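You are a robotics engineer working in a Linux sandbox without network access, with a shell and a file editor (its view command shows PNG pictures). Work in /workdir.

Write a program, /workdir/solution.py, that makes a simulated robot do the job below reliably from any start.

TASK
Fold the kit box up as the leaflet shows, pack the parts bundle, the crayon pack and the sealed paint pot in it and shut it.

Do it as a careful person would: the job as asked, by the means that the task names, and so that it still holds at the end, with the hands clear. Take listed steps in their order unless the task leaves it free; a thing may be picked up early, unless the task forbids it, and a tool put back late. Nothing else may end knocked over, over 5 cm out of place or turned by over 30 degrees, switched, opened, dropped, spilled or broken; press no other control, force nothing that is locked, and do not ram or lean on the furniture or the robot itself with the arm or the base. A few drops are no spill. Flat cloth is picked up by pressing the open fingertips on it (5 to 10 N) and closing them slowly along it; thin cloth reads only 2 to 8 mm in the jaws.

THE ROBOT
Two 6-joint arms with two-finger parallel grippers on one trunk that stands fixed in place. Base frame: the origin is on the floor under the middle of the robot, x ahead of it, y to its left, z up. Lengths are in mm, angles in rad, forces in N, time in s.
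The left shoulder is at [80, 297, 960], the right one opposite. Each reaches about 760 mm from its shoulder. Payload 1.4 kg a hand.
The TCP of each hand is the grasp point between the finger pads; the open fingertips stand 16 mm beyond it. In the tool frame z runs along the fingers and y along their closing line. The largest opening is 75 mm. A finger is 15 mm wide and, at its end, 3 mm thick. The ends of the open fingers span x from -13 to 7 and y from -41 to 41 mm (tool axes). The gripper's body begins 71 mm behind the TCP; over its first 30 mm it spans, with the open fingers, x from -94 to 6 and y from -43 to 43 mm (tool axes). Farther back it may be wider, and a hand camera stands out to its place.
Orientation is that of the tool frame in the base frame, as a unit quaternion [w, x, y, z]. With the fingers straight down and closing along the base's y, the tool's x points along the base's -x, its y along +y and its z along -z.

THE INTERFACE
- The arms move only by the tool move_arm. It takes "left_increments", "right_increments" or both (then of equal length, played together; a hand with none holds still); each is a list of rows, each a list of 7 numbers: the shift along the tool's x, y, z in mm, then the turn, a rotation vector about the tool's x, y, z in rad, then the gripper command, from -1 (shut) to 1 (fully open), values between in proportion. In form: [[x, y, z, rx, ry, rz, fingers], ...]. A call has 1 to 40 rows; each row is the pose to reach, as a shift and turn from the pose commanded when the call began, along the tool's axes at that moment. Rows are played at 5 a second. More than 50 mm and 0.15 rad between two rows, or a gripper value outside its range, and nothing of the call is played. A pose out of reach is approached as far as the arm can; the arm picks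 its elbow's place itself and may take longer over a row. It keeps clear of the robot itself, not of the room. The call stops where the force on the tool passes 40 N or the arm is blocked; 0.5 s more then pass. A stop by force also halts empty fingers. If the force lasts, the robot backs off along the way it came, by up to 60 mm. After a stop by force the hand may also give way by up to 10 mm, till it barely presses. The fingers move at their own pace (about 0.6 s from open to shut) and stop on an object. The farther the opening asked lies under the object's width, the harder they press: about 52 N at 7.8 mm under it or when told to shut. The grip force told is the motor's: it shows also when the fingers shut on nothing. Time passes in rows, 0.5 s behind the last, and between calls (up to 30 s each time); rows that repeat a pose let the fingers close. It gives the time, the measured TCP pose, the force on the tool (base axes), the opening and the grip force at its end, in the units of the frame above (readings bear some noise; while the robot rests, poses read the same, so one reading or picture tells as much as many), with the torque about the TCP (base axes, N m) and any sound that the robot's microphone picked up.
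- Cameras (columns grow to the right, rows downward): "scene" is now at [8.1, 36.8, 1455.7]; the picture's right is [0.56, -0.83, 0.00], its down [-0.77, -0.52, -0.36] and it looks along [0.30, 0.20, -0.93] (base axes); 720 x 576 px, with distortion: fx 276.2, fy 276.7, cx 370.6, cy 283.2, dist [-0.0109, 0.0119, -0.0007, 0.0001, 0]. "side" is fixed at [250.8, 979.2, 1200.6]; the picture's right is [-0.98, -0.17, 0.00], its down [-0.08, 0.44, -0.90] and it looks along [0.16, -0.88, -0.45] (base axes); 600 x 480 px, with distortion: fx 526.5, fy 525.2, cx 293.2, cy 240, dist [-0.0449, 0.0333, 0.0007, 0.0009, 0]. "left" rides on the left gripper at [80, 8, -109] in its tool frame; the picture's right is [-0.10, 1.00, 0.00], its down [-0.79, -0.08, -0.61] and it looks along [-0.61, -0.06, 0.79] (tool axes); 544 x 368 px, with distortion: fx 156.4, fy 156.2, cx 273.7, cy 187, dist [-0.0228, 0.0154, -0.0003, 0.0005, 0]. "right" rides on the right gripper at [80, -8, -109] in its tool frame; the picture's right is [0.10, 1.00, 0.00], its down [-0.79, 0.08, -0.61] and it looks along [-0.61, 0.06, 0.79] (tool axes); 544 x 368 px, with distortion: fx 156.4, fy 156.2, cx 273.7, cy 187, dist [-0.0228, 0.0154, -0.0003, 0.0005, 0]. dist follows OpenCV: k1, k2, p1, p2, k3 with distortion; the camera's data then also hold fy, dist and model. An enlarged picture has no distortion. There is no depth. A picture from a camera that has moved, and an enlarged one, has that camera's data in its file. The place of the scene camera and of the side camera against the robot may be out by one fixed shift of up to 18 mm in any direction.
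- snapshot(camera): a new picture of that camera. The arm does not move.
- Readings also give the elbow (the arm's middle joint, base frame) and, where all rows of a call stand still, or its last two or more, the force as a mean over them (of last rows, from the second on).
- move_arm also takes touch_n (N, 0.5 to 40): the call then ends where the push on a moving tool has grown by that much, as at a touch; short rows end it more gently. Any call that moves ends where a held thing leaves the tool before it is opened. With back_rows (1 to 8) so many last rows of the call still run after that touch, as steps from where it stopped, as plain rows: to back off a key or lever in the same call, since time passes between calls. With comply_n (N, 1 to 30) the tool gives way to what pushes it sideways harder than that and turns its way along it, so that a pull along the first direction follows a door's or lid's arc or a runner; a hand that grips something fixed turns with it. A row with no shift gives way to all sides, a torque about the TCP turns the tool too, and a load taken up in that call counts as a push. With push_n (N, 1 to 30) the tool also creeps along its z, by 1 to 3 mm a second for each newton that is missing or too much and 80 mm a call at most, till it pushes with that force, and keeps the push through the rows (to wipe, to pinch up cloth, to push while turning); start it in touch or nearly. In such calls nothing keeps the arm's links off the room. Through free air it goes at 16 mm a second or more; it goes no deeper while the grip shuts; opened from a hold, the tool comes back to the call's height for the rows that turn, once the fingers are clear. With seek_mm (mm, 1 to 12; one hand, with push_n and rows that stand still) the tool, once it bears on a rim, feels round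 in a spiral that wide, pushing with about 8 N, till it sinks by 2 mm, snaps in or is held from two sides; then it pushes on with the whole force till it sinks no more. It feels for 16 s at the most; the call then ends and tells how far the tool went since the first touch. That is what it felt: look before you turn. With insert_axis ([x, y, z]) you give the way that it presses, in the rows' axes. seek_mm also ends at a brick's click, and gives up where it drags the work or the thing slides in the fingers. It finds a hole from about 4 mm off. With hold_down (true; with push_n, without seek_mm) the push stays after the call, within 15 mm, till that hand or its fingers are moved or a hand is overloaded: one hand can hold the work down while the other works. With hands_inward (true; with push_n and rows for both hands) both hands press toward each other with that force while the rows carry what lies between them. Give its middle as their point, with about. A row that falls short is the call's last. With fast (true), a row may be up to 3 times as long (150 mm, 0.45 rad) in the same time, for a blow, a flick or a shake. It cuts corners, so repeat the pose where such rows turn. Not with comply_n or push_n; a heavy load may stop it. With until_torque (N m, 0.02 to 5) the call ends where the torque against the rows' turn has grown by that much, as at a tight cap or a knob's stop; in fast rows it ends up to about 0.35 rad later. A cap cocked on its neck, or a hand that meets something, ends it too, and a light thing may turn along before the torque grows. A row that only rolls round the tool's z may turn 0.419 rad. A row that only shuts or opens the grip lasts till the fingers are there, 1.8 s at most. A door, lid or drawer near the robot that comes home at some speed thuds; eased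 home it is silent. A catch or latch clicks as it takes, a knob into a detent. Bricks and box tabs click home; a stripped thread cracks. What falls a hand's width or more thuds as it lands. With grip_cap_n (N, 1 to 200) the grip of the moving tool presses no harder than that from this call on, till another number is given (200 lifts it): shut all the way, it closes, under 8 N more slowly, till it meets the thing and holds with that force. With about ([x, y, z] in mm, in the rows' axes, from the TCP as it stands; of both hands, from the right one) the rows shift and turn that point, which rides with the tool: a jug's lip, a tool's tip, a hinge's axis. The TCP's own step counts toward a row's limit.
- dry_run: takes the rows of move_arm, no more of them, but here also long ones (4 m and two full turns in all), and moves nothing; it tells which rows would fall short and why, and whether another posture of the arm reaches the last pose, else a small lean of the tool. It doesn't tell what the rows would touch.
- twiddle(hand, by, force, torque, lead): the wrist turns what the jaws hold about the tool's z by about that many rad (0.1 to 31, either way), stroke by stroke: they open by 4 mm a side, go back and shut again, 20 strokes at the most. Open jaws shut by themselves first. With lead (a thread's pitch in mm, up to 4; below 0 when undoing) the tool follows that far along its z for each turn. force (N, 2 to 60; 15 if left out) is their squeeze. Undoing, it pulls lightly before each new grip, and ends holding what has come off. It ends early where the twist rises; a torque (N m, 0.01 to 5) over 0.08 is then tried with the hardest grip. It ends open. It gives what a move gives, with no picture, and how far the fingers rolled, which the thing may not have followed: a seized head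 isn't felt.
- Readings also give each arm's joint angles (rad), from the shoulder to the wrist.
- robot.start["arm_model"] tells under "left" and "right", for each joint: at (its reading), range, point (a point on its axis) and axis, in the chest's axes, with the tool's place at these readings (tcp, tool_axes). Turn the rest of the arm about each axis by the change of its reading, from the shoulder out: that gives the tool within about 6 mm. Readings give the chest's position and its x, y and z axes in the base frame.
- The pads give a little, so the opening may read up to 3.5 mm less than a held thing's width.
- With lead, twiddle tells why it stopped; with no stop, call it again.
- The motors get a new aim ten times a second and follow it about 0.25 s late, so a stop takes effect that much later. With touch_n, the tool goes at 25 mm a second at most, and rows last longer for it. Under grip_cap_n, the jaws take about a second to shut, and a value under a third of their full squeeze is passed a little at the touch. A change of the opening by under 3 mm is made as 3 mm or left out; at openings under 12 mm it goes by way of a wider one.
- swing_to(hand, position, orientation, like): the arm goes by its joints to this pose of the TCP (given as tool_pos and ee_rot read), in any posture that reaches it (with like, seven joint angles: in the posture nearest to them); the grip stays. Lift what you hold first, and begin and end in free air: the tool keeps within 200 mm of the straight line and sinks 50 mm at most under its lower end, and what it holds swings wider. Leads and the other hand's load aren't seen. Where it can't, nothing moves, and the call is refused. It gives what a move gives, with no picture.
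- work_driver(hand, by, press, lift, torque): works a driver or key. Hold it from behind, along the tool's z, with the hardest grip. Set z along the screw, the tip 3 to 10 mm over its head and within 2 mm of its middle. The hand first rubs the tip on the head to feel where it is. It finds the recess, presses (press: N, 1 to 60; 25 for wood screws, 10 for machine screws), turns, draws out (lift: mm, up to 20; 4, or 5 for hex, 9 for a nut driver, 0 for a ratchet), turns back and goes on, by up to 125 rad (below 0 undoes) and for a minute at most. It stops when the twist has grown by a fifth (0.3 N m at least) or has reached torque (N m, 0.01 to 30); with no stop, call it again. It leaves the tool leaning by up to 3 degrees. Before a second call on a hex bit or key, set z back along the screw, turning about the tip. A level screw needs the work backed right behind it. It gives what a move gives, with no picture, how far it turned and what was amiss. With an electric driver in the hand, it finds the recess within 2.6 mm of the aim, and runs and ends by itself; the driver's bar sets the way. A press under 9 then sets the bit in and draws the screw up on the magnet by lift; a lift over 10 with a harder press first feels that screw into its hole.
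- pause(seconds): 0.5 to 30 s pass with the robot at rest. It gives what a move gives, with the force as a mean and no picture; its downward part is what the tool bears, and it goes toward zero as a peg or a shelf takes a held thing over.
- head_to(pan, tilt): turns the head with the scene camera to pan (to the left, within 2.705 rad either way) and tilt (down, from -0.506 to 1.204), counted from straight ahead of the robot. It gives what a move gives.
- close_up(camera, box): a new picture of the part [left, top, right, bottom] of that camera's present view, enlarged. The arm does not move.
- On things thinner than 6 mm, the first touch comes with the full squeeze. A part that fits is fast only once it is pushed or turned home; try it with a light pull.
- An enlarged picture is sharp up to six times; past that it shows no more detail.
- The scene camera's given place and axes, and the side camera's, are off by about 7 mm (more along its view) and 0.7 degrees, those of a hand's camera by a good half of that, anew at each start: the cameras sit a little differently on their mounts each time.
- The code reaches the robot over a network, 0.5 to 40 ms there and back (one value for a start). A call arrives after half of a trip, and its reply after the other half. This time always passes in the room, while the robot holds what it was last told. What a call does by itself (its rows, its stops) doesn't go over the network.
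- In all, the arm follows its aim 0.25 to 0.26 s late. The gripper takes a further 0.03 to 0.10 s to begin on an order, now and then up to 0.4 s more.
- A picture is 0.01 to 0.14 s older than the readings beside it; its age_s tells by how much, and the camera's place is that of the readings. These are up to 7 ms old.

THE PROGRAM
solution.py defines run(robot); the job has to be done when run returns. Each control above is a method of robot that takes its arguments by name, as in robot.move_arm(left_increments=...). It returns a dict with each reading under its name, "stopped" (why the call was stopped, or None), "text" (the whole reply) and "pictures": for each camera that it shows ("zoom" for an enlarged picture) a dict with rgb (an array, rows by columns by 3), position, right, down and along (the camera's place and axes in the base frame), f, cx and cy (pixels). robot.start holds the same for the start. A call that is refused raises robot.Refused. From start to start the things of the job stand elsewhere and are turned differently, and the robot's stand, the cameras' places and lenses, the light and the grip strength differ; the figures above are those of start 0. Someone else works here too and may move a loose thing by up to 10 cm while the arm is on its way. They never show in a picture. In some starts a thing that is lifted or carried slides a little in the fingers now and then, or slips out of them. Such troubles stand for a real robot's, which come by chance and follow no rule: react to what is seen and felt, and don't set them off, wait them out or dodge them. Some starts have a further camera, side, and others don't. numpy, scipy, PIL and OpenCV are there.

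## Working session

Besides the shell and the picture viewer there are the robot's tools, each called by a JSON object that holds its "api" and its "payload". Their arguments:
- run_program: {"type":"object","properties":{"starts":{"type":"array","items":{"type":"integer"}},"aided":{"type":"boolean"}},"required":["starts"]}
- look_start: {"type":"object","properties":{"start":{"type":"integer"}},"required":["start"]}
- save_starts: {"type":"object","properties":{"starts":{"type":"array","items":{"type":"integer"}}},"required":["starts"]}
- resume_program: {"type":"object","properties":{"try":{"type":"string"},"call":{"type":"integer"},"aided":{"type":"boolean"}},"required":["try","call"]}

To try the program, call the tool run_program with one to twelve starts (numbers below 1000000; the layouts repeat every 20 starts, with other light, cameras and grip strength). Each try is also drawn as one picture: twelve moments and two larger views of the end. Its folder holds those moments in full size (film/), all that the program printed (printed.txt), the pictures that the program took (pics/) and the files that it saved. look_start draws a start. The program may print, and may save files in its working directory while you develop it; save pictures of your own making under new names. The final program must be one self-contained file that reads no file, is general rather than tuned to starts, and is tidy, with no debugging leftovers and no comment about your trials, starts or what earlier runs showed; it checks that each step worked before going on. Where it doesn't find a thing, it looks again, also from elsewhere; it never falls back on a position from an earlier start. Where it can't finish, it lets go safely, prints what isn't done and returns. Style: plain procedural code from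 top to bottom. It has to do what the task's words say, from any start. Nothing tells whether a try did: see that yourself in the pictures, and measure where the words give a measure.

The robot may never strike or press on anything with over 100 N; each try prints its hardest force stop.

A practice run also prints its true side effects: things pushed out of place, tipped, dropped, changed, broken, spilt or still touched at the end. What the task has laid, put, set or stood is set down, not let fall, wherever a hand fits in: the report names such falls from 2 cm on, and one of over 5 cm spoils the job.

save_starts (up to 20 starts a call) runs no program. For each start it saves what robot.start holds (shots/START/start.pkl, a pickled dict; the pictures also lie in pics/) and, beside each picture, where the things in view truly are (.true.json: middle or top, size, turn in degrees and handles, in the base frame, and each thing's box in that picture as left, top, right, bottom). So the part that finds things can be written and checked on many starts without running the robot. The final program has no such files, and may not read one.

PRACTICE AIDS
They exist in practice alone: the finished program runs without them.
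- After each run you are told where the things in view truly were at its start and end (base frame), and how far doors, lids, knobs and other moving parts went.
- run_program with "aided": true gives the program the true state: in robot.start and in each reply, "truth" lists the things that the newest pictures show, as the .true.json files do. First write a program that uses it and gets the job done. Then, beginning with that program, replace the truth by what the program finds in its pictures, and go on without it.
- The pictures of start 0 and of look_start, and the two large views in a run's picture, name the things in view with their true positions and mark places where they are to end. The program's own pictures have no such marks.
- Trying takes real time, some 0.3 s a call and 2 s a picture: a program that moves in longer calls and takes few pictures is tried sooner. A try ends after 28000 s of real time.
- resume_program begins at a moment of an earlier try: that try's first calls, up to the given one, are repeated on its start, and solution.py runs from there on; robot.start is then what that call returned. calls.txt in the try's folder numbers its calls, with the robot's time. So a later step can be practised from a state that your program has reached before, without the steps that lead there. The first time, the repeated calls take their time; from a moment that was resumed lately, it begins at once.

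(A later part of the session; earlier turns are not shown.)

{"api": "run_program", "payload": {"starts": [204,205,200,201,211,213,216,217,218,219,203,209]}}

```text
start 204: the program ran to its end; ended at 1067 s after 536 calls; force stops 0; side effects: none; picture: runs/179_start204/film.png
truly, at the start (base frame, mm): kit box middle [431.0, 137.0, 741.0], turned 54.0 degrees; parts bundle middle [594.0, -34.0, 755.0], turned 146.0 degrees; kit box inside top [430.0, 138.0, 743.0], turned 54.0 degrees; crayon pack middle [639.0, 33.0, 755.0], turned 146.0 degrees; sealed paint pot middle [684.0, 99.0, 759.0], turned 146.0 degrees; kit box back wall middle [350.0, 196.0, 741.0], turned to -0.0 degrees (shut 90.0, open 0.0); kit box left back ear middle [285.0, 105.0, 741.0], turned to 0.0 degrees (shut 90.0, open 0.0); kit box lid middle [274.0, 253.0, 741.0], turned to 0.0 degrees (shut 90.0, open 0.0); kit box right back ear middle [418.0, 286.0, 741.0], turned to 0.0 degrees (shut 90.0, open 0.0); kit box left side middle [365.0, 46.0, 741.0], turned to 0.0 degrees (shut 90.0, open 0.0); kit box left lid wing middle [211.0, 171.0, 741.0], turned to 0.0 degrees (shut 90.0, open 0.0); kit box left front ear middle [446.0, -13.0, 741.0], turned to 0.0 degrees (shut 90.0, open 0.0); kit box right side middle [498.0, 228.0, 741.0], turned to 0.0 degrees (shut 90.0, open 0.0); kit box right lid wing middle [333.0, 337.0, 741.0], turned to 0.0 degrees (shut 90.0, open 0.0); kit box front wall middle [512.0, 78.0, 741.0], turned to -0.0 degrees (shut 90.0, open 0.0); kit box lid flap middle [201.0, 306.0, 741.0], turned to 0.0 degrees (shut 90.0, open 0.0)
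truly, at the end (base frame, mm): kit box middle [432.0, 135.0, 741.0], turned 34.0 degrees; parts bundle middle [437.0, 182.0, 751.0], turned -147.0 degrees; kit box inside top [431.0, 137.0, 743.0], turned 34.0 degrees; crayon pack middle [470.0, 117.0, 751.0], turned -147.0 degrees; sealed paint pot middle [402.0, 108.0, 755.0], turned -162.0 degrees
truly, parts that move: kit box back wall turns from 90 (shut) to 0 (open) degrees: -0 at the start, -1.9 to 91.5 on the way, 86.2 at the end; kit box left back ear turns from 90 (shut) to 0 (open) degrees: 0 at the start, -24.7 to 166.7 on the way, 89.2 at the end; kit box lid turns from 90 (shut) to 0 (open) degrees: 0 at the start, -0.5 to 96.2 on the way, 96.2 at the end; kit box right back ear turns from 90 (shut) to 0 (open) degrees: 0 at the start, -36.5 to 161.4 on the way, 89.2 at the end; kit box left side turns from 90 (shut) to 0 (open) degrees: 0 at the start, 0 to 146.4 on the way, 89.9 at the end; kit box left lid wing turns from 90 (shut) to 0 (open) degrees: 0 at the start, 0 to 157.7 on the way, 90.4 at the end; kit box left front ear turns from 90 (shut) to 0 (open) degrees: 0 at the start, -24.2 to 150 on the way, 89.5 at the end; kit box right side turns from 90 (shut) to 0 (open) degrees: 0 at the start, 0 to 150.1 on the way, 90.1 at the end
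100 s, fold side: the right side did not come off the table. Trying again.

start 205: the program ran to its end; ended at 415 s after 206 calls; force stops 0; side effects: none; picture: runs/179_start205/film.png
truly, at the start (base frame, mm): kit box middle [300.0, 151.0, 741.0], turned 25.0 degrees; parts bundle middle [443.0, -64.0, 755.0], turned 108.0 degrees; kit box inside top [299.0, 152.0, 743.0], turned 25.0 degrees; crayon pack middle [519.0, -39.0, 755.0], turned 108.0 degrees; sealed paint pot middle [595.0, -15.0, 759.0], turned 108.0 degrees; kit box right side middle [402.0, 199.0, 741.0], turned to 0.0 degrees (shut 90.0, open 0.0); kit box right back ear middle [359.0, 288.0, 741.0], turned to 0.0 degrees (shut 90.0, open 0.0); kit box back wall middle [257.0, 242.0, 741.0], turned to -0.0 degrees (shut 90.0, open 0.0); kit box right front ear middle [444.0, 107.0, 741.0], turned to 0.0 degrees (shut 90.0, open 0.0); kit box front wall middle [342.0, 60.0, 741.0], turned to -0.0 degrees (shut 90.0, open 0.0); kit box left front ear middle [241.0, 12.0, 741.0], turned to 0.0 degrees (shut 90.0, open 0.0); kit box wall top middle [352.0, 40.0, 741.0], turned to 0.0 degrees (shut 90.0, open 0.0); kit box inner wall middle [361.0, 21.0, 741.0], turned to 0.0 degrees (shut 90.0, open 0.0); kit box left side middle [198.0, 103.0, 741.0], turned to 0.0 degrees (shut 90.0, open 0.0); box leaflet middle [465.0, 420.0, 873.0], turned -41.0 degrees; kit box right lid wing middle [310.0, 374.0, 741.0], turned to 0.0 degrees (shut 90.0, open 0.0)
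truly, at the end (base frame, mm): kit box middle [393.0, 180.0, 741.0], turned 50.0 degrees; parts bundle middle [444.0, -65.0, 755.0], turned 108.0 degrees; kit box inside top [391.0, 181.0, 743.0], turned 50.0 degrees; crayon pack middle [520.0, -40.0, 755.0], turned 108.0 degrees; sealed paint pot middle [596.0, -15.0, 759.0], turned 108.0 degrees; kit box lid flap middle [173.0, 363.0, 741.0], turned to 0.0 degrees (shut 90.0, open 0.0); kit box right lid wing middle [307.0, 386.0, 742.0], turned to 0.2 degrees (shut 90.0, open 0.0); kit box lid middle [243.0, 305.0, 742.0], turned to -0.0 degrees (shut 90.0, open 0.0); box leaflet middle [466.0, 420.0, 873.0], turned -41.0 degrees; kit box right back ear middle [383.0, 322.0, 759.0], turned to -19.8 degrees (shut 90.0, open 0.0); kit box left lid wing middle [175.0, 227.0, 742.0], turned to 0.1 degrees (shut 90.0, open 0.0); kit box back wall middle [316.0, 244.0, 742.0], turned to 0.0 degrees (shut 90.0, open 0.0)
truly, parts that move: kit box right side turns from 90 (shut) to 0 (open) degrees: 0 at the start, 0 to 152.4 on the way, 84.1 at the end; kit box right back ear turns from 90 (shut) to 0 (open) degrees: 0 at the start, -45.3 to 0.1 on the way, -19.8 at the end; kit box back wall turns from 90 (shut) to 0 (open) degrees: -0 at the start, -0.4 to 0.2 on the way, 0 at the end; kit box right front ear turns from 90 (shut) to 0 (open) degrees: 0 at the start, -44.8 to 0 on the way, -17.1 at the end; kit box front wall turns from 90 (shut) to 0 (open) degrees: -0 at the start, -0 to 0.9 on the way, 0.8 at the end; kit box left front ear turns from 90 (shut) to 0 (open) degrees: 0 at the start, -22.2 to 0.2 on the way, -8.3 at the end; kit box wall top turns from 90 (shut) to 0 (open) degrees: 0 at the start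, 0 to 0.1 on the way, 0.1 at the end; kit box inner wall turns from 90 (shut) to 0 (open) degrees: 0 at the start, 0 to 0 on the way, -0 at the end
101 s, fold side: the right side did not come off the table. Trying again.
244 s, fold side: the left side does not stay up. Trying again.
267 s, fold side: the box is not to be seen. Trying again.
289 s, fold side: the box is not to be seen. Trying again.
312 s, fold side: the box is not to be seen. Trying again.
335 s, fold side: the box is not to be seen. Trying again.
357 s, fold side: the box is not to be seen. Trying again.
380 s, fold side: the box is not to be seen. Trying again.
Not done: folding the box, packing the goods, shutting the box (the box is not to be seen).

start 200: the program ran to its end; ended at 1093 s after 549 calls; force stops 0; side effects: none; picture: runs/179_start200/film.png
truly, at the start (base frame, mm): kit box middle [360.0, 256.0, 741.0], turned 23.0 degrees; parts bundle middle [610.0, 120.0, 755.0], turned 31.0 degrees; kit box inside top [359.0, 257.0, 743.0], turned 23.0 degrees; crayon pack middle [652.0, 51.0, 755.0], turned 31.0 degrees; sealed paint pot middle [693.0, -17.0, 759.0], turned 31.0 degrees; kit box left side middle [256.0, 212.0, 741.0], turned to 0.0 degrees (shut 90.0, open 0.0); kit box back wall middle [321.0, 348.0, 741.0], turned to -0.0 degrees (shut 90.0, open 0.0); kit box left back ear middle [218.0, 304.0, 741.0], turned to 0.0 degrees (shut 90.0, open 0.0); kit box front wall middle [398.0, 163.0, 741.0], turned to -0.0 degrees (shut 90.0, open 0.0); kit box left front ear middle [295.0, 119.0, 741.0], turned to 0.0 degrees (shut 90.0, open 0.0); kit box wall top middle [407.0, 143.0, 741.0], turned to 0.0 degrees (shut 90.0, open 0.0);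 kit box inner wall middle [415.0, 123.0, 741.0], turned to 0.0 degrees (shut 90.0, open 0.0); kit box right side middle [464.0, 299.0, 741.0], turned to 0.0 degrees (shut 90.0, open 0.0); kit box right back ear middle [425.0, 391.0, 741.0], turned to 0.0 degrees (shut 90.0, open 0.0); kit box lid middle [284.0, 436.0, 741.0], turned to 0.0 degrees (shut 90.0, open 0.0); kit box left lid wing middle [188.0, 398.0, 741.0], turned to 0.0 degrees (shut 90.0, open 0.0)
truly, at the end (base frame, mm): kit box middle [382.0, 138.0, 741.0], turned 20.0 degrees; parts bundle middle [381.0, 168.0, 751.0], turned 19.0 degrees; kit box inside top [381.0, 139.0, 743.0], turned 20.0 degrees; crayon pack middle [420.0, 117.0, 751.0], turned 21.0 degrees; sealed paint pot middle [320.0, 113.0, 762.0], turned -52.0 degrees; kit box lid flap middle [311.0, 338.0, 884.0], turned to 61.5 degrees (shut 90.0, open 0.0); kit box left lid wing middle [245.0, 257.0, 824.0], turned to 93.0 degrees (shut 90.0, open 0.0); kit box lid middle [326.0, 295.0, 813.0], turned to 26.1 degrees (shut 90.0, open 0.0); kit box right lid wing middle [412.0, 316.0, 824.0], turned to 93.3 degrees (shut 90.0, open 0.0)
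truly, parts that move: kit box left side turns from 90 (shut) to 0 (open) degrees: 0 at the start, 0 to 144.1 on the way, 88.9 at the end; kit box back wall turns from 90 (shut) to 0 (open) degrees: -0 at the start, -1.7 to 91.8 on the way, 22.4 at the end; kit box left back ear turns from 90 (shut) to 0 (open) degrees: 0 at the start, -18.5 to 163.8 on the way, 95 at the end; kit box front wall turns from 90 (shut) to 0 (open) degrees: -0 at the start, -0.2 to 90.9 on the way, 89.2 at the end; kit box left front ear turns from 90 (shut) to 0 (open) degrees: 0 at the start, -18.1 to 139.7 on the way, 89.4 at the end; kit box wall top turns from 90 (shut) to 0 (open) degrees: 0 at the start, 0 to 98.2 on the way, 85.3 at the end; kit box inner wall turns from 90 (shut) to 0 (open) degrees: 0 at the start, 0 to 110.1 on the way, 93.6 at the end; kit box right side turns from 90 (shut) to 0 (open) degrees: 0 at the start, 0 to 152.8 on the way, 89.8 at the end
96 s, fold side: the right side did not come off the table. Trying again.
205 s, fold side: the left side did not come off the table. Trying again.
379 s, fold front: the finger slid off the wall's top. Trying again.
1036 s, pack: not all the goods are to be seen. Trying again.
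1060 s, pack: not all the goods are to be seen. Trying again.
Not done: packing the goods, shutting the box (not all the goods are to be seen).

start 201: the program ran to its end; ended at 1074 s after 554 calls; force stops 0; side effects: kit box inner is still touched; kit box flap is still touched; picture: runs/179_start201/film.png
truly, at the start (base frame, mm): kit box middle [347.0, 184.0, 741.0], turned 37.0 degrees; parts bundle middle [618.0, -119.0, 755.0], turned -119.0 degrees; kit box inside top [346.0, 186.0, 743.0], turned 37.0 degrees; crayon pack middle [549.0, -79.0, 755.0], turned -119.0 degrees; sealed paint pot middle [479.0, -40.0, 759.0], turned -119.0 degrees; kit box left side middle [257.0, 117.0, 741.0], turned to 0.0 degrees (shut 90.0, open 0.0); kit box left front ear middle [318.0, 36.0, 741.0], turned to 0.0 degrees (shut 90.0, open 0.0); kit box back wall middle [287.0, 265.0, 741.0], turned to -0.0 degrees (shut 90.0, open 0.0); kit box left back ear middle [198.0, 197.0, 741.0], turned to 0.0 degrees (shut 90.0, open 0.0); kit box front wall middle [407.0, 104.0, 741.0], turned to -0.0 degrees (shut 90.0, open 0.0); kit box wall top middle [421.0, 86.0, 741.0], turned to 0.0 degrees (shut 90.0, open 0.0); kit box right side middle [438.0, 252.0, 741.0], turned to 0.0 degrees (shut 90.0, open 0.0); kit box inner wall middle [433.0, 69.0, 741.0], turned to 0.0 degrees (shut 90.0, open 0.0); kit box lid middle [231.0, 341.0, 741.0], turned to 0.0 degrees (shut 90.0, open 0.0); kit box left lid wing middle [146.0, 281.0, 741.0], turned to 0.0 degrees (shut 90.0, open 0.0); kit box right back ear middle [378.0, 331.0, 741.0], turned to 0.0 degrees (shut 90.0, open 0.0)
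truly, at the end (base frame, mm): kit box middle [344.0, -347.0, 958.0], turned -30.0 degrees; parts bundle middle [384.0, -338.0, 961.0], turned 151.0 degrees; kit box inside top [345.0, -345.0, 959.0], turned -30.0 degrees; crayon pack middle [348.0, -392.0, 967.0], turned 149.0 degrees; sealed paint pot middle [306.0, -328.0, 977.0], turned -178.0 degrees; kit box wall top middle [312.0, -415.0, 1002.0], turned to 80.9 degrees (shut 90.0, open 0.0); kit box front wall middle [307.0, -418.0, 983.0], turned to 89.3 degrees (shut 90.0, open 0.0); kit box inner wall middle [311.0, -412.0, 984.0], turned to 97.9 degrees (shut 90.0, open 0.0); kit box lid flap middle [313.0, -407.0, 980.0], turned to 82.9 degrees (shut 90.0, open 0.0); kit box left front ear middle [247.0, -380.0, 992.0], turned to 89.4 degrees (shut 90.0, open 0.0); kit box right front ear middle [370.0, -450.0, 973.0], turned to 89.5 degrees (shut 90.0, open 0.0); kit box lid middle [353.0, -340.0, 990.0], turned to 96.3 degrees (shut 90.0, open 0.0); kit box left side middle [266.0, -300.0, 989.0], turned to 89.6 degrees (shut 90.0, open 0.0); kit box left lid wing middle [273.0, -298.0, 989.0], turned to 91.3 degrees (shut 90.0, open 0.0); kit box right lid wing middle [426.0, -385.0, 965.0], turned to 92.5 degrees (shut 90.0, open 0.0); kit box right side middle [428.0, -392.0, 963.0], turned to 90.2 degrees (shut 90.0, open 0.0)
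truly, parts that move: kit box left side turns from 90 (shut) to 0 (open) degrees: 0 at the start, 0 to 144.1 on the way, 89.6 at the end; kit box left front ear turns from 90 (shut) to 0 (open) degrees: 0 at the start, -18.1 to 145.5 on the way, 89.4 at the end; kit box back wall turns from 90 (shut) to 0 (open) degrees: -0 at the start, -1.7 to 91.7 on the way, 84.5 at the end; kit box left back ear turns from 90 (shut) to 0 (open) degrees: 0 at the start, -18.5 to 161.5 on the way, 89 at the end; kit box front wall turns from 90 (shut) to 0 (open) degrees: -0 at the start, -0 to 91.4 on the way, 89.3 at the end; kit box wall top turns from 90 (shut) to 0 (open) degrees: 0 at the start, 0 to 98.7 on the way, 80.9 at the end; kit box right side turns from 90 (shut) to 0 (open) degrees: 0 at the start, 0 to 152 on the way, 90.2 at the end; kit box inner wall turns from 90 (shut) to 0 (open) degrees: 0 at the start, 0 to 108.7 on the way, 97.9 at the end
109 s, fold side: the right side did not come off the table. Trying again.
232 s, fold side: the left side did not come up. Trying again.
991 s, shut: the lid does not stay shut. Trying again.
1054 s, shut: out of reach. Trying again.
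1056 s, shut: out of reach. Trying again.
Not done: shutting the box (out of reach).
A hand could not be drawn back all the way (out of reach).

start 211: the program ran to its end; ended at 1102 s after 539 calls; force stops 0; side effects: none; picture: runs/179_start211/film.png
truly, at the start (base frame, mm): kit box middle [336.0, 211.0, 741.0], turned 39.0 degrees; parts bundle middle [656.0, -19.0, 755.0], turned -85.0 degrees; kit box inside top [335.0, 212.0, 743.0], turned 39.0 degrees; crayon pack middle [577.0, -25.0, 755.0], turned -85.0 degrees; sealed paint pot middle [497.0, -31.0, 759.0], turned -85.0 degrees; kit box back wall middle [273.0, 289.0, 741.0], turned to -0.0 degrees (shut 90.0, open 0.0); kit box right side middle [424.0, 281.0, 741.0], turned to 0.0 degrees (shut 90.0, open 0.0); kit box front wall middle [399.0, 133.0, 741.0], turned to -0.0 degrees (shut 90.0, open 0.0); kit box left side middle [248.0, 140.0, 741.0], turned to 0.0 degrees (shut 90.0, open 0.0); kit box wall top middle [413.0, 116.0, 741.0], turned to 0.0 degrees (shut 90.0, open 0.0); kit box right back ear middle [361.0, 359.0, 741.0], turned to 0.0 degrees (shut 90.0, open 0.0); kit box left back ear middle [186.0, 218.0, 741.0], turned to 0.0 degrees (shut 90.0, open 0.0); kit box inner wall middle [426.0, 99.0, 741.0], turned to 0.0 degrees (shut 90.0, open 0.0); kit box right front ear middle [487.0, 203.0, 741.0], turned to 0.0 degrees (shut 90.0, open 0.0); kit box left front ear middle [312.0, 62.0, 741.0], turned to 0.0 degrees (shut 90.0, open 0.0); kit box lid middle [213.0, 363.0, 741.0], turned to 0.0 degrees (shut 90.0, open 0.0)
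truly, at the end (base frame, mm): kit box middle [401.0, 128.0, 741.0], turned 19.0 degrees; parts bundle middle [409.0, 163.0, 751.0], turned 18.0 degrees; kit box inside top [400.0, 129.0, 743.0], turned 19.0 degrees; crayon pack middle [434.0, 105.0, 751.0], turned -161.0 degrees; sealed paint pot middle [364.0, 119.0, 762.0], turned -53.0 degrees; kit box lid flap middle [333.0, 329.0, 884.0], turned to 61.2 degrees (shut 90.0, open 0.0); kit box left lid wing middle [266.0, 249.0, 824.0], turned to 92.6 degrees (shut 90.0, open 0.0); kit box lid middle [348.0, 286.0, 813.0], turned to 25.8 degrees (shut 90.0, open 0.0); kit box right lid wing middle [435.0, 306.0, 824.0], turned to 93.3 degrees (shut 90.0, open 0.0)
truly, parts that move: kit box back wall turns from 90 (shut) to 0 (open) degrees: -0 at the start, -2.1 to 91.2 on the way, 22.7 at the end; kit box right side turns from 90 (shut) to 0 (open) degrees: 0 at the start, 0 to 152.3 on the way, 89.7 at the end; kit box front wall turns from 90 (shut) to 0 (open) degrees: -0 at the start, -0.2 to 91.8 on the way, 89.2 at the end; kit box left side turns from 90 (shut) to 0 (open) degrees: 0 at the start, 0 to 144.3 on the way, 89.9 at the end; kit box wall top turns from 90 (shut) to 0 (open) degrees: 0 at the start, 0 to 98.5 on the way, 84.9 at the end; kit box right back ear turns from 90 (shut) to 0 (open) degrees: 0 at the start, -44.1 to 166.8 on the way, 96.4 at the end; kit box left back ear turns from 90 (shut) to 0 (open) degrees: 0 at the start, -18.9 to 161.4 on the way, 94.2 at the end; kit box inner wall turns from 90 (shut) to 0 (open) degrees: 0 at the start, 0 to 113.7 on the way, 93.9 at the end
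224 s, fold ear: the box is not to be seen. Trying again.
266 s, fold ear: the box is not to be seen. Trying again.
312 s, fold ear: the box is not to be seen. Trying again.
1041 s, pack: not all the goods are to be seen. Trying again.
1067 s, pack: not all the goods are to be seen. Trying again.
Not done: packing the goods, shutting the box (not all the goods are to be seen).

start 213: the program ran to its end; ended at 964 s after 500 calls; force stops 0; side effects: kit crayons is still touched; picture: runs/179_start213/film.png
truly, at the start (base frame, mm): kit box middle [333.0, 202.0, 741.0], turned 69.0 degrees; parts bundle middle [655.0, -74.0, 755.0], turned -141.0 degrees; kit box inside top [332.0, 203.0, 743.0], turned 69.0 degrees; crayon pack middle [605.0, -11.0, 755.0], turned -141.0 degrees; sealed paint pot middle [555.0, 51.0, 759.0], turned -141.0 degrees; kit box right side middle [373.0, 307.0, 741.0], turned to 0.0 degrees (shut 90.0, open 0.0); kit box back wall middle [239.0, 237.0, 741.0], turned to -0.0 degrees (shut 90.0, open 0.0); kit box front wall middle [427.0, 167.0, 741.0], turned to -0.0 degrees (shut 90.0, open 0.0); kit box wall top middle [447.0, 159.0, 741.0], turned to 0.0 degrees (shut 90.0, open 0.0); kit box left side middle [293.0, 97.0, 741.0], turned to 0.0 degrees (shut 90.0, open 0.0); kit box right back ear middle [280.0, 342.0, 741.0], turned to 0.0 degrees (shut 90.0, open 0.0); kit box right front ear middle [467.0, 272.0, 741.0], turned to 0.0 degrees (shut 90.0, open 0.0); kit box inner wall middle [468.0, 151.0, 741.0], turned to 0.0 degrees (shut 90.0, open 0.0); kit box left back ear middle [201.0, 132.0, 741.0], turned to 0.0 degrees (shut 90.0, open 0.0); kit box left front ear middle [388.0, 61.0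, 741.0], turned to 0.0 degrees (shut 90.0, open 0.0); kit box lid middle [151.0, 271.0, 741.0], turned to 0.0 degrees (shut 90.0, open 0.0)
truly, at the end (base frame, mm): kit box middle [397.0, 146.0, 741.0], turned 22.0 degrees; parts bundle middle [664.0, -79.0, 755.0], turned -142.0 degrees; kit box inside top [396.0, 148.0, 743.0], turned 22.0 degrees; crayon pack middle [277.0, -439.0, 1002.0], turned 147.0 degrees; sealed paint pot middle [355.0, 130.0, 755.0], turned -154.0 degrees; kit box lid flap middle [319.0, 337.0, 890.0], turned to 59.1 degrees (shut 90.0, open 0.0); kit box left lid wing middle [256.0, 255.0, 828.0], turned to 88.8 degrees (shut 90.0, open 0.0); kit box lid middle [335.0, 297.0, 817.0], turned to 25.5 degrees (shut 90.0, open 0.0); kit box right lid wing middle [421.0, 322.0, 828.0], turned to 92.7 degrees (shut 90.0, open 0.0); kit box back wall middle [360.0, 238.0, 750.0], turned to 25.6 degrees (shut 90.0, open 0.0); kit box left back ear middle [300.0, 190.0, 760.0], turned to 95.0 degrees (shut 90.0, open 0.0)
truly, parts that move: kit box right side turns from 90 (shut) to 0 (open) degrees: 0 at the start, 0 to 150.6 on the way, 89.4 at the end; kit box back wall turns from 90 (shut) to 0 (open) degrees: -0 at the start, -2.1 to 91.3 on the way, 25.6 at the end; kit box front wall turns from 90 (shut) to 0 (open) degrees: -0 at the start, -0 to 91.9 on the way, 89.2 at the end; kit box wall top turns from 90 (shut) to 0 (open) degrees: 0 at the start, 0 to 98.5 on the way, 84.6 at the end; kit box left side turns from 90 (shut) to 0 (open) degrees: 0 at the start, 0 to 144.2 on the way, 90 at the end; kit box right back ear turns from 90 (shut) to 0 (open) degrees: 0 at the start, -38.4 to 161.8 on the way, 94.2 at the end;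 kit box right front ear turns from 90 (shut) to 0 (open) degrees: 0 at the start, -37.8 to 143.7 on the way, 89.4 at the end; kit box inner wall turns from 90 (shut) to 0 (open) degrees: 0 at the start, 0 to 109.3 on the way, 94.3 at the end
164 s, fold side: the left side did not come off the table. Trying again.
277 s, fold ear: the left front ear does not stay in. Trying again.
877 s, put in: the box is not to be seen. Trying again.
907 s, pack: not all the goods are to be seen. Trying again.
933 s, pack: not all the goods are to be seen. Trying again.
Not done: packing the goods, shutting the box (not all the goods are to be seen).

start 216: the program ran to its end; ended at 1026 s after 511 calls; force stops 0; side effects: none; picture: runs/179_start216/film.png
truly, at the start (base frame, mm): kit box middle [311.0, 93.0, 741.0], turned 24.0 degrees; parts bundle middle [660.0, -128.0, 755.0], turned -135.0 degrees; kit box inside top [310.0, 95.0, 743.0], turned 24.0 degrees; crayon pack middle [603.0, -72.0, 755.0], turned -135.0 degrees; sealed paint pot middle [547.0, -15.0, 759.0], turned -135.0 degrees; kit box back wall middle [270.0, 185.0, 741.0], turned to -0.0 degrees (shut 90.0, open 0.0); kit box right back ear middle [373.0, 230.0, 741.0], turned to 0.0 degrees (shut 90.0, open 0.0); kit box right side middle [414.0, 140.0, 741.0], turned to 0.0 degrees (shut 90.0, open 0.0); kit box lid middle [231.0, 272.0, 741.0], turned to 0.0 degrees (shut 90.0, open 0.0); kit box left back ear middle [168.0, 138.0, 741.0], turned to 0.0 degrees (shut 90.0, open 0.0); kit box left side middle [208.0, 47.0, 741.0], turned to 0.0 degrees (shut 90.0, open 0.0); kit box right lid wing middle [324.0, 316.0, 741.0], turned to 0.0 degrees (shut 90.0, open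 0.0); kit box left front ear middle [250.0, -45.0, 741.0], turned to 0.0 degrees (shut 90.0, open 0.0); kit box front wall middle [352.0, 2.0, 741.0], turned to -0.0 degrees (shut 90.0, open 0.0); kit box left lid wing middle [136.0, 232.0, 741.0], turned to 0.0 degrees (shut 90.0, open 0.0); kit box inner wall middle [370.0, -38.0, 741.0], turned to 0.0 degrees (shut 90.0, open 0.0)
truly, at the end (base frame, mm): kit box middle [447.0, 111.0, 741.0], turned 47.0 degrees; parts bundle middle [446.0, 157.0, 751.0], turned -132.0 degrees; kit box inside top [446.0, 112.0, 743.0], turned 47.0 degrees; crayon pack middle [490.0, 113.0, 751.0], turned -134.0 degrees; sealed paint pot middle [423.0, 81.0, 755.0], turned -118.0 degrees
truly, parts that move: kit box back wall turns from 90 (shut) to 0 (open) degrees: -0 at the start, -2.1 to 91.9 on the way, 86.2 at the end; kit box right back ear turns from 90 (shut) to 0 (open) degrees: 0 at the start, -43.1 to 166.5 on the way, 89.2 at the end; kit box right side turns from 90 (shut) to 0 (open) degrees: 0 at the start, 0 to 152.1 on the way, 89.9 at the end; kit box lid turns from 90 (shut) to 0 (open) degrees: 0 at the start, -0.6 to 96.1 on the way, 96.1 at the end; kit box left back ear turns from 90 (shut) to 0 (open) degrees: 0 at the start, -25.2 to 164.1 on the way, 89.2 at the end; kit box left side turns from 90 (shut) to 0 (open) degrees: 0 at the start, 0 to 146.6 on the way, 90 at the end; kit box right lid wing turns from 90 (shut) to 0 (open) degrees: 0 at the start, 0 to 160.4 on the way, 92 at the end; kit box left front ear turns from 90 (shut) to 0 (open) degrees: 0 at the start, -24.8 to 142.9 on the way, 89.5 at the end
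109 s, fold side: the right side did not come off the table. Trying again.
748 s, put in: the fingers did not get round the paint pot. Trying again.
778 s, put in: the fingers did not get round the paint pot. Trying again.

start 217: the program ran to its end; ended at 1076 s after 537 calls; force stops 0; side effects: none; picture: runs/179_start217/film.png
truly, at the start (base frame, mm): kit box middle [368.0, 93.0, 741.0], turned 31.0 degrees; parts bundle middle [690.0, -169.0, 755.0], turned -121.0 degrees; kit box inside top [367.0, 95.0, 743.0], turned 31.0 degrees; crayon pack middle [621.0, -128.0, 755.0], turned -121.0 degrees; sealed paint pot middle [553.0, -86.0, 759.0], turned -121.0 degrees; kit box back wall middle [316.0, 179.0, 741.0], turned to -0.0 degrees (shut 90.0, open 0.0); kit box left front ear middle [324.0, -51.0, 741.0], turned to 0.0 degrees (shut 90.0, open 0.0); kit box left back ear middle [221.0, 121.0, 741.0], turned to 0.0 degrees (shut 90.0, open 0.0); kit box left side middle [271.0, 35.0, 741.0], turned to 0.0 degrees (shut 90.0, open 0.0); kit box lid middle [267.0, 261.0, 741.0], turned to 0.0 degrees (shut 90.0, open 0.0); kit box right back ear middle [413.0, 236.0, 741.0], turned to 0.0 degrees (shut 90.0, open 0.0); kit box left lid wing middle [177.0, 210.0, 741.0], turned to 0.0 degrees (shut 90.0, open 0.0); kit box right side middle [465.0, 151.0, 741.0], turned to 0.0 degrees (shut 90.0, open 0.0); kit box inner wall middle [442.0, -30.0, 741.0], turned to 0.0 degrees (shut 90.0, open 0.0); kit box wall top middle [431.0, -11.0, 741.0], turned to 0.0 degrees (shut 90.0, open 0.0); kit box front wall middle [420.0, 7.0, 741.0], turned to -0.0 degrees (shut 90.0, open 0.0)
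truly, at the end (base frame, mm): kit box middle [454.0, 52.0, 741.0], turned 35.0 degrees; parts bundle middle [460.0, 89.0, 751.0], turned -146.0 degrees; kit box inside top [453.0, 53.0, 743.0], turned 35.0 degrees; crayon pack middle [495.0, 34.0, 751.0], turned -146.0 degrees; sealed paint pot middle [421.0, 23.0, 755.0], turned -110.0 degrees; t-shirt leaflet middle [326.0, 935.0, 873.0], turned -45.0 degrees
truly, parts that move: kit box back wall turns from 90 (shut) to 0 (open) degrees: -0 at the start, -1.5 to 91.2 on the way, 86.3 at the end; kit box left front ear turns from 90 (shut) to 0 (open) degrees: 0 at the start, -24.4 to 154.8 on the way, 89.4 at the end; kit box left back ear turns from 90 (shut) to 0 (open) degrees: 0 at the start, -24.8 to 163.1 on the way, 89.4 at the end; kit box left side turns from 90 (shut) to 0 (open) degrees: 0 at the start, 0 to 146.5 on the way, 89.6 at the end; kit box lid turns from 90 (shut) to 0 (open) degrees: 0 at the start, -0.6 to 96.2 on the way, 96.2 at the end; kit box right back ear turns from 90 (shut) to 0 (open) degrees: 0 at the start, -40.7 to 167.4 on the way, 89.2 at the end; kit box left lid wing turns from 90 (shut) to 0 (open) degrees: 0 at the start, -0.1 to 158.5 on the way, 92.8 at the end; kit box right side turns from 90 (shut) to 0 (open) degrees: 0 at the start, 0 to 151.3 on the way, 89.5 at the end
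110 s, fold side: the right side did not come off the table. Trying again.
154 s, fold side: the right side did not come off the table. Trying again.
287 s, fold side: the left side did not come off the table. Trying again.

start 218: the program ran to its end; ended at 1064 s after 517 calls; force stops 0; side effects: none; picture: runs/179_start218/film.png
truly, at the start (base frame, mm): kit box middle [376.0, 122.0, 741.0], turned 35.0 degrees; parts bundle middle [658.0, -39.0, 755.0], turned -37.0 degrees; kit box inside top [375.0, 123.0, 743.0], turned 35.0 degrees; crayon pack middle [610.0, -103.0, 755.0], turned -37.0 degrees; sealed paint pot middle [563.0, -168.0, 759.0], turned -37.0 degrees; kit box back wall middle [319.0, 204.0, 741.0], turned to -0.0 degrees (shut 90.0, open 0.0); kit box left back ear middle [227.0, 139.0, 741.0], turned to 0.0 degrees (shut 90.0, open 0.0); kit box left side middle [284.0, 57.0, 741.0], turned to 0.0 degrees (shut 90.0, open 0.0); kit box left front ear middle [342.0, -25.0, 741.0], turned to 0.0 degrees (shut 90.0, open 0.0); kit box lid middle [264.0, 282.0, 741.0], turned to 0.0 degrees (shut 90.0, open 0.0); kit box front wall middle [434.0, 40.0, 741.0], turned to -0.0 degrees (shut 90.0, open 0.0); kit box left lid wing middle [178.0, 225.0, 741.0], turned to 0.0 degrees (shut 90.0, open 0.0); kit box right back ear middle [411.0, 268.0, 741.0], turned to 0.0 degrees (shut 90.0, open 0.0); kit box right side middle [468.0, 187.0, 741.0], turned to 0.0 degrees (shut 90.0, open 0.0); kit box wall top middle [446.0, 22.0, 741.0], turned to 0.0 degrees (shut 90.0, open 0.0); kit box inner wall middle [459.0, 4.0, 741.0], turned to 0.0 degrees (shut 90.0, open 0.0)
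truly, at the end (base frame, mm): kit box middle [460.0, 99.0, 741.0], turned 48.0 degrees; parts bundle middle [460.0, 143.0, 751.0], turned 50.0 degrees; kit box inside top [459.0, 100.0, 743.0], turned 48.0 degrees; crayon pack middle [507.0, 102.0, 751.0], turned 49.0 degrees; sealed paint pot middle [435.0, 67.0, 755.0], turned -2.0 degrees
truly, parts that move: kit box back wall turns from 90 (shut) to 0 (open) degrees: -0 at the start, -1.9 to 91.2 on the way, 86.2 at the end; kit box left back ear turns from 90 (shut) to 0 (open) degrees: 0 at the start, -23.5 to 164.4 on the way, 89.2 at the end; kit box left side turns from 90 (shut) to 0 (open) degrees: 0 at the start, 0 to 146 on the way, 89.6 at the end; kit box left front ear turns from 90 (shut) to 0 (open) degrees: 0 at the start, -23.1 to 152.6 on the way, 89.4 at the end; kit box lid turns from 90 (shut) to 0 (open) degrees: 0 at the start, -0.6 to 96.2 on the way, 96.2 at the end; kit box front wall turns from 90 (shut) to 0 (open) degrees: -0 at the start, -1.1 to 91.7 on the way, 89.2 at the end; kit box left lid wing turns from 90 (shut) to 0 (open) degrees: 0 at the start, 0 to 158.3 on the way, 93 at the end; kit box right back ear turns from 90 (shut) to 0 (open) degrees: 0 at the start, -45.5 to 166.8 on the way, 89.2 at the end
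113 s, fold side: the right side did not come off the table. Trying again.
226 s, fold side: the left side did not come off the table. Trying again.

start 219: the program ran to its end; ended at 1146 s after 584 calls; force stops 0; side effects: none; picture: runs/179_start219/film.png
truly, at the start (base frame, mm): kit box middle [366.0, 97.0, 741.0], turned 21.0 degrees; parts bundle middle [685.0, -191.0, 755.0], turned -141.0 degrees; kit box inside top [365.0, 99.0, 743.0], turned 21.0 degrees; crayon pack middle [634.0, -129.0, 755.0], turned -141.0 degrees; sealed paint pot middle [584.0, -67.0, 759.0], turned -141.0 degrees; kit box back wall middle [331.0, 191.0, 741.0], turned to -0.0 degrees (shut 90.0, open 0.0); kit box right back ear middle [436.0, 230.0, 741.0], turned to 0.0 degrees (shut 90.0, open 0.0); kit box lid middle [297.0, 280.0, 741.0], turned to 0.0 degrees (shut 90.0, open 0.0); kit box right side middle [471.0, 137.0, 741.0], turned to 0.0 degrees (shut 90.0, open 0.0); kit box left back ear middle [226.0, 151.0, 741.0], turned to 0.0 degrees (shut 90.0, open 0.0); kit box right lid wing middle [393.0, 319.0, 741.0], turned to 0.0 degrees (shut 90.0, open 0.0); kit box left side middle [261.0, 58.0, 741.0], turned to 0.0 degrees (shut 90.0, open 0.0); kit box left lid wing middle [200.0, 246.0, 741.0], turned to 0.0 degrees (shut 90.0, open 0.0); kit box front wall middle [401.0, 3.0, 741.0], turned to -0.0 degrees (shut 90.0, open 0.0); kit box wall top middle [409.0, -17.0, 741.0], turned to 0.0 degrees (shut 90.0, open 0.0); kit box right front ear middle [507.0, 42.0, 741.0], turned to 0.0 degrees (shut 90.0, open 0.0)
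truly, at the end (base frame, mm): kit box middle [466.0, 116.0, 741.0], turned 45.0 degrees; parts bundle middle [469.0, 160.0, 751.0], turned -134.0 degrees; kit box inside top [465.0, 117.0, 743.0], turned 45.0 degrees; crayon pack middle [512.0, 113.0, 751.0], turned -134.0 degrees; sealed paint pot middle [439.0, 86.0, 755.0], turned -118.0 degrees
truly, parts that move: kit box back wall turns from 90 (shut) to 0 (open) degrees: -0 at the start, -1.9 to 91.3 on the way, 86.6 at the end; kit box right back ear turns from 90 (shut) to 0 (open) degrees: 0 at the start, -44 to 165.2 on the way, 92.2 at the end; kit box lid turns from 90 (shut) to 0 (open) degrees: 0 at the start, -0.3 to 95.9 on the way, 95.9 at the end; kit box right side turns from 90 (shut) to 0 (open) degrees: 0 at the start, 0 to 152.3 on the way, 89.7 at the end; kit box left back ear turns from 90 (shut) to 0 (open) degrees: 0 at the start, -24.8 to 161.9 on the way, 91.8 at the end; kit box right lid wing turns from 90 (shut) to 0 (open) degrees: 0 at the start, 0 to 161.6 on the way, 93.4 at the end; kit box left side turns from 90 (shut) to 0 (open) degrees: 0 at the start, 0 to 146.5 on the way, 89.6 at the end; kit box left lid wing turns from 90 (shut) to 0 (open) degrees: 0 at the start, -0.3 to 159.5 on the way, 93.1 at the end
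104 s, fold side: the right side did not come off the table. Trying again.
160 s, fold side: the right side did not come up. Trying again.
237 s, fold side: the right side did not come up. Trying again.
347 s, fold side: the left side did not come off the table. Trying again.

start 203: the program ran to its end; ended at 1078 s after 526 calls; force stops 0; side effects: none; picture: runs/179_start203/film.png
truly, at the start (base frame, mm): kit box middle [323.0, 158.0, 741.0], turned 63.0 degrees; parts bundle middle [497.0, -6.0, 755.0], turned 34.0 degrees; kit box inside top [322.0, 159.0, 743.0], turned 63.0 degrees; crayon pack middle [542.0, -72.0, 755.0], turned 34.0 degrees; sealed paint pot middle [587.0, -138.0, 759.0], turned 34.0 degrees; kit box front wall middle [413.0, 112.0, 741.0], turned to -0.0 degrees (shut 90.0, open 0.0); kit box wall top middle [432.0, 102.0, 741.0], turned to 0.0 degrees (shut 90.0, open 0.0); kit box right side middle [375.0, 258.0, 741.0], turned to 0.0 degrees (shut 90.0, open 0.0); kit box inner wall middle [451.0, 92.0, 741.0], turned to 0.0 degrees (shut 90.0, open 0.0); kit box right front ear middle [465.0, 211.0, 741.0], turned to 0.0 degrees (shut 90.0, open 0.0); kit box back wall middle [234.0, 204.0, 741.0], turned to -0.0 degrees (shut 90.0, open 0.0); kit box left side middle [272.0, 58.0, 741.0], turned to 0.0 degrees (shut 90.0, open 0.0); kit box left front ear middle [362.0, 12.0, 741.0], turned to 0.0 degrees (shut 90.0, open 0.0); kit box right back ear middle [287.0, 303.0, 741.0], turned to 0.0 degrees (shut 90.0, open 0.0); kit box left back ear middle [184.0, 104.0, 741.0], turned to 0.0 degrees (shut 90.0, open 0.0); kit box lid middle [150.0, 248.0, 741.0], turned to -0.0 degrees (shut 90.0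, open 0.0)
truly, at the end (base frame, mm): kit box middle [401.0, 120.0, 741.0], turned 28.0 degrees; parts bundle middle [414.0, 161.0, 751.0], turned 28.0 degrees; kit box inside top [400.0, 121.0, 743.0], turned 28.0 degrees; crayon pack middle [447.0, 106.0, 751.0], turned 28.0 degrees; sealed paint pot middle [365.0, 95.0, 755.0], turned 46.0 degrees
truly, parts that move: kit box front wall turns from 90 (shut) to 0 (open) degrees: -0 at the start, -0.2 to 91.6 on the way, 89.2 at the end; kit box wall top turns from 90 (shut) to 0 (open) degrees: 0 at the start, -0.1 to 97.9 on the way, 85.5 at the end; kit box right side turns from 90 (shut) to 0 (open) degrees: 0 at the start, 0 to 150.8 on the way, 89.6 at the end; kit box inner wall turns from 90 (shut) to 0 (open) degrees: 0 at the start, -0.2 to 111.4 on the way, 93.4 at the end; kit box right front ear turns from 90 (shut) to 0 (open) degrees: 0 at the start, -38.6 to 153.1 on the way, 89.4 at the end; kit box back wall turns from 90 (shut) to 0 (open) degrees: -0 at the start, -1.6 to 91.8 on the way, 87.9 at the end; kit box left side turns from 90 (shut) to 0 (open) degrees: 0 at the start, 0 to 145 on the way, 89.6 at the end; kit box left front ear turns from 90 (shut) to 0 (open) degrees: 0 at the start, -20.5 to 143.7 on the way, 89.4 at the end
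109 s, fold side: the right side did not come off the table. Trying again.
152 s, fold side: the right side did not come off the table. Trying again.
284 s, fold side: the left side did not come off the table. Trying again.

start 209: the program ran to its end; ended at 549 s after 279 calls; force stops 0; side effects: none; picture: runs/179_start209/film.png
truly, at the start (base frame, mm): kit box middle [341.0, 171.0, 741.0], turned 47.0 degrees; parts bundle middle [614.0, 2.0, 755.0], turned -5.0 degrees; kit box inside top [340.0, 172.0, 743.0], turned 47.0 degrees; crayon pack middle [607.0, -78.0, 755.0], turned -5.0 degrees; sealed paint pot middle [600.0, -157.0, 759.0], turned -5.0 degrees; kit box right side middle [418.0, 253.0, 741.0], turned to 0.0 degrees (shut 90.0, open 0.0); kit box right back ear middle [345.0, 321.0, 741.0], turned to 0.0 degrees (shut 90.0, open 0.0); kit box back wall middle [268.0, 239.0, 741.0], turned to -0.0 degrees (shut 90.0, open 0.0); kit box left front ear middle [339.0, 20.0, 741.0], turned to 0.0 degrees (shut 90.0, open 0.0); kit box right front ear middle [492.0, 184.0, 741.0], turned to 0.0 degrees (shut 90.0, open 0.0); kit box front wall middle [415.0, 102.0, 741.0], turned to -0.0 degrees (shut 90.0, open 0.0); kit box right lid wing middle [267.0, 381.0, 741.0], turned to 0.0 degrees (shut 90.0, open 0.0); kit box lid middle [199.0, 304.0, 741.0], turned to 0.0 degrees (shut 90.0, open 0.0); kit box wall top middle [431.0, 87.0, 741.0], turned to 0.0 degrees (shut 90.0, open 0.0); kit box left side middle [265.0, 88.0, 741.0], turned to 0.0 degrees (shut 90.0, open 0.0); kit box left back ear middle [192.0, 156.0, 741.0], turned to 0.0 degrees (shut 90.0, open 0.0)
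truly, at the end (base frame, mm): kit box middle [387.0, 173.0, 741.0], turned 37.0 degrees; parts bundle middle [614.0, 2.0, 755.0], turned -5.0 degrees; kit box inside top [386.0, 174.0, 743.0], turned 37.0 degrees; crayon pack middle [607.0, -78.0, 755.0], turned -5.0 degrees; sealed paint pot middle [600.0, -157.0, 759.0], turned -5.0 degrees; kit box lid flap middle [216.0, 402.0, 742.0], turned to 0.3 degrees (shut 90.0, open 0.0); kit box lid middle [270.0, 329.0, 742.0], turned to -0.1 degrees (shut 90.0, open 0.0); kit box right lid wing middle [352.0, 393.0, 742.0], turned to 0.2 degrees (shut 90.0, open 0.0); kit box left lid wing middle [186.0, 269.0, 742.0], turned to 0.5 degrees (shut 90.0, open 0.0)
truly, parts that move: kit box right side turns from 90 (shut) to 0 (open) degrees: 0 at the start, 0 to 151.4 on the way, 86.9 at the end; kit box right back ear turns from 90 (shut) to 0 (open) degrees: 0 at the start, -41.7 to 0.1 on the way, -16.4 at the end; kit box back wall turns from 90 (shut) to 0 (open) degrees: -0 at the start, -1 to 3.1 on the way, 0.1 at the end; kit box left front ear turns from 90 (shut) to 0 (open) degrees: 0 at the start, -26.6 to 147.2 on the way, 85.4 at the end; kit box right front ear turns from 90 (shut) to 0 (open) degrees: 0 at the start, -41.2 to 150 on the way, 87 at the end; kit box front wall turns from 90 (shut) to 0 (open) degrees: -0 at the start, -0 to 3.2 on the way, 0.9 at the end; kit box right lid wing turns from 90 (shut) to 0 (open) degrees: 0 at the start, 0 to 0.2 on the way, 0.2 at the end; kit box lid turns from 90 (shut) to 0 (open) degrees: 0 at the start, -0.4 to 2.9 on the way, -0.1 at the end
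121 s, fold side: the right side did not come up. Trying again.
376 s, fold front: the finger slid off the wall's top. Trying again.
427 s, fold front: the finger slid off the wall's top. Trying again.
477 s, fold front: the finger slid off the wall's top. Trying again.
Not done: folding the box, packing the goods, shutting the box (the finger slid off the wall's top).
```

```bash
cd /workdir; ls; ls -d */ | head -30; wc -l core.py see.py dev.py job.py pack.py
```

```text
__pycache__
an1.py
an2.py
an3.py
an4.py
an4_19.pkl
an5.py
an6.py
build.py
cal18.pkl
core.py
core_v1.py
core_v2.py
core_v4.py
core_v5.py
core_v6.py
core_v7.py
core_v8.py
core_v9.py
dev.py
exp.py
f.sh
f2.py
f3.py
f4.py
feas.py
geo.pkl
geo.py
go.py
head.txt
job.py
job_v1.py
job_v2.py
job_v3.py
job_v4.py
job_v5.py
job_v6.py
job_v7.py
job_v8.py
job_v9.py
lib.py
mock.py
mockall.sh
mont.py
outl.py
pack.py
pack_v1.py
pack_v5.py
pack_v6.py
pack_v7.py
pack_v8.py
pack_v9.py
pics
r1.py
reach.py
relook.py
relook2.py
runs
see.py
see_v1.py
see_v2.py
see_v6.py
see_v7.py
see_v8.py
see_v9.py
shots
show.sh
sol_v9.py
solution.py
start0
sum.sh
t1.py
t10.py
t11.py
t12.py
t13.py
t14.py
t15.py
t16.py
t17.py
t18.py
t19.py
t2.py
t20.py
t21.py
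t22.py
t3.py
t30.py
t31.py
t32.py
t33.py
t34.py
t35.py
t36.py
t37.py
t38.py
t4.py
t5.py
t6.py
t7.py
t8.py
t9.py
tabulate.py
top.py
top2.py
truepose.npy
v.py
v2.py
vis.py
x1.py
x2.py
x3.py
x4.py
__pycache__/
pics/
runs/
shots/
start0/
  329 core.py
  456 see.py
   65 dev.py
  698 job.py
  225 pack.py
 1773 total
```

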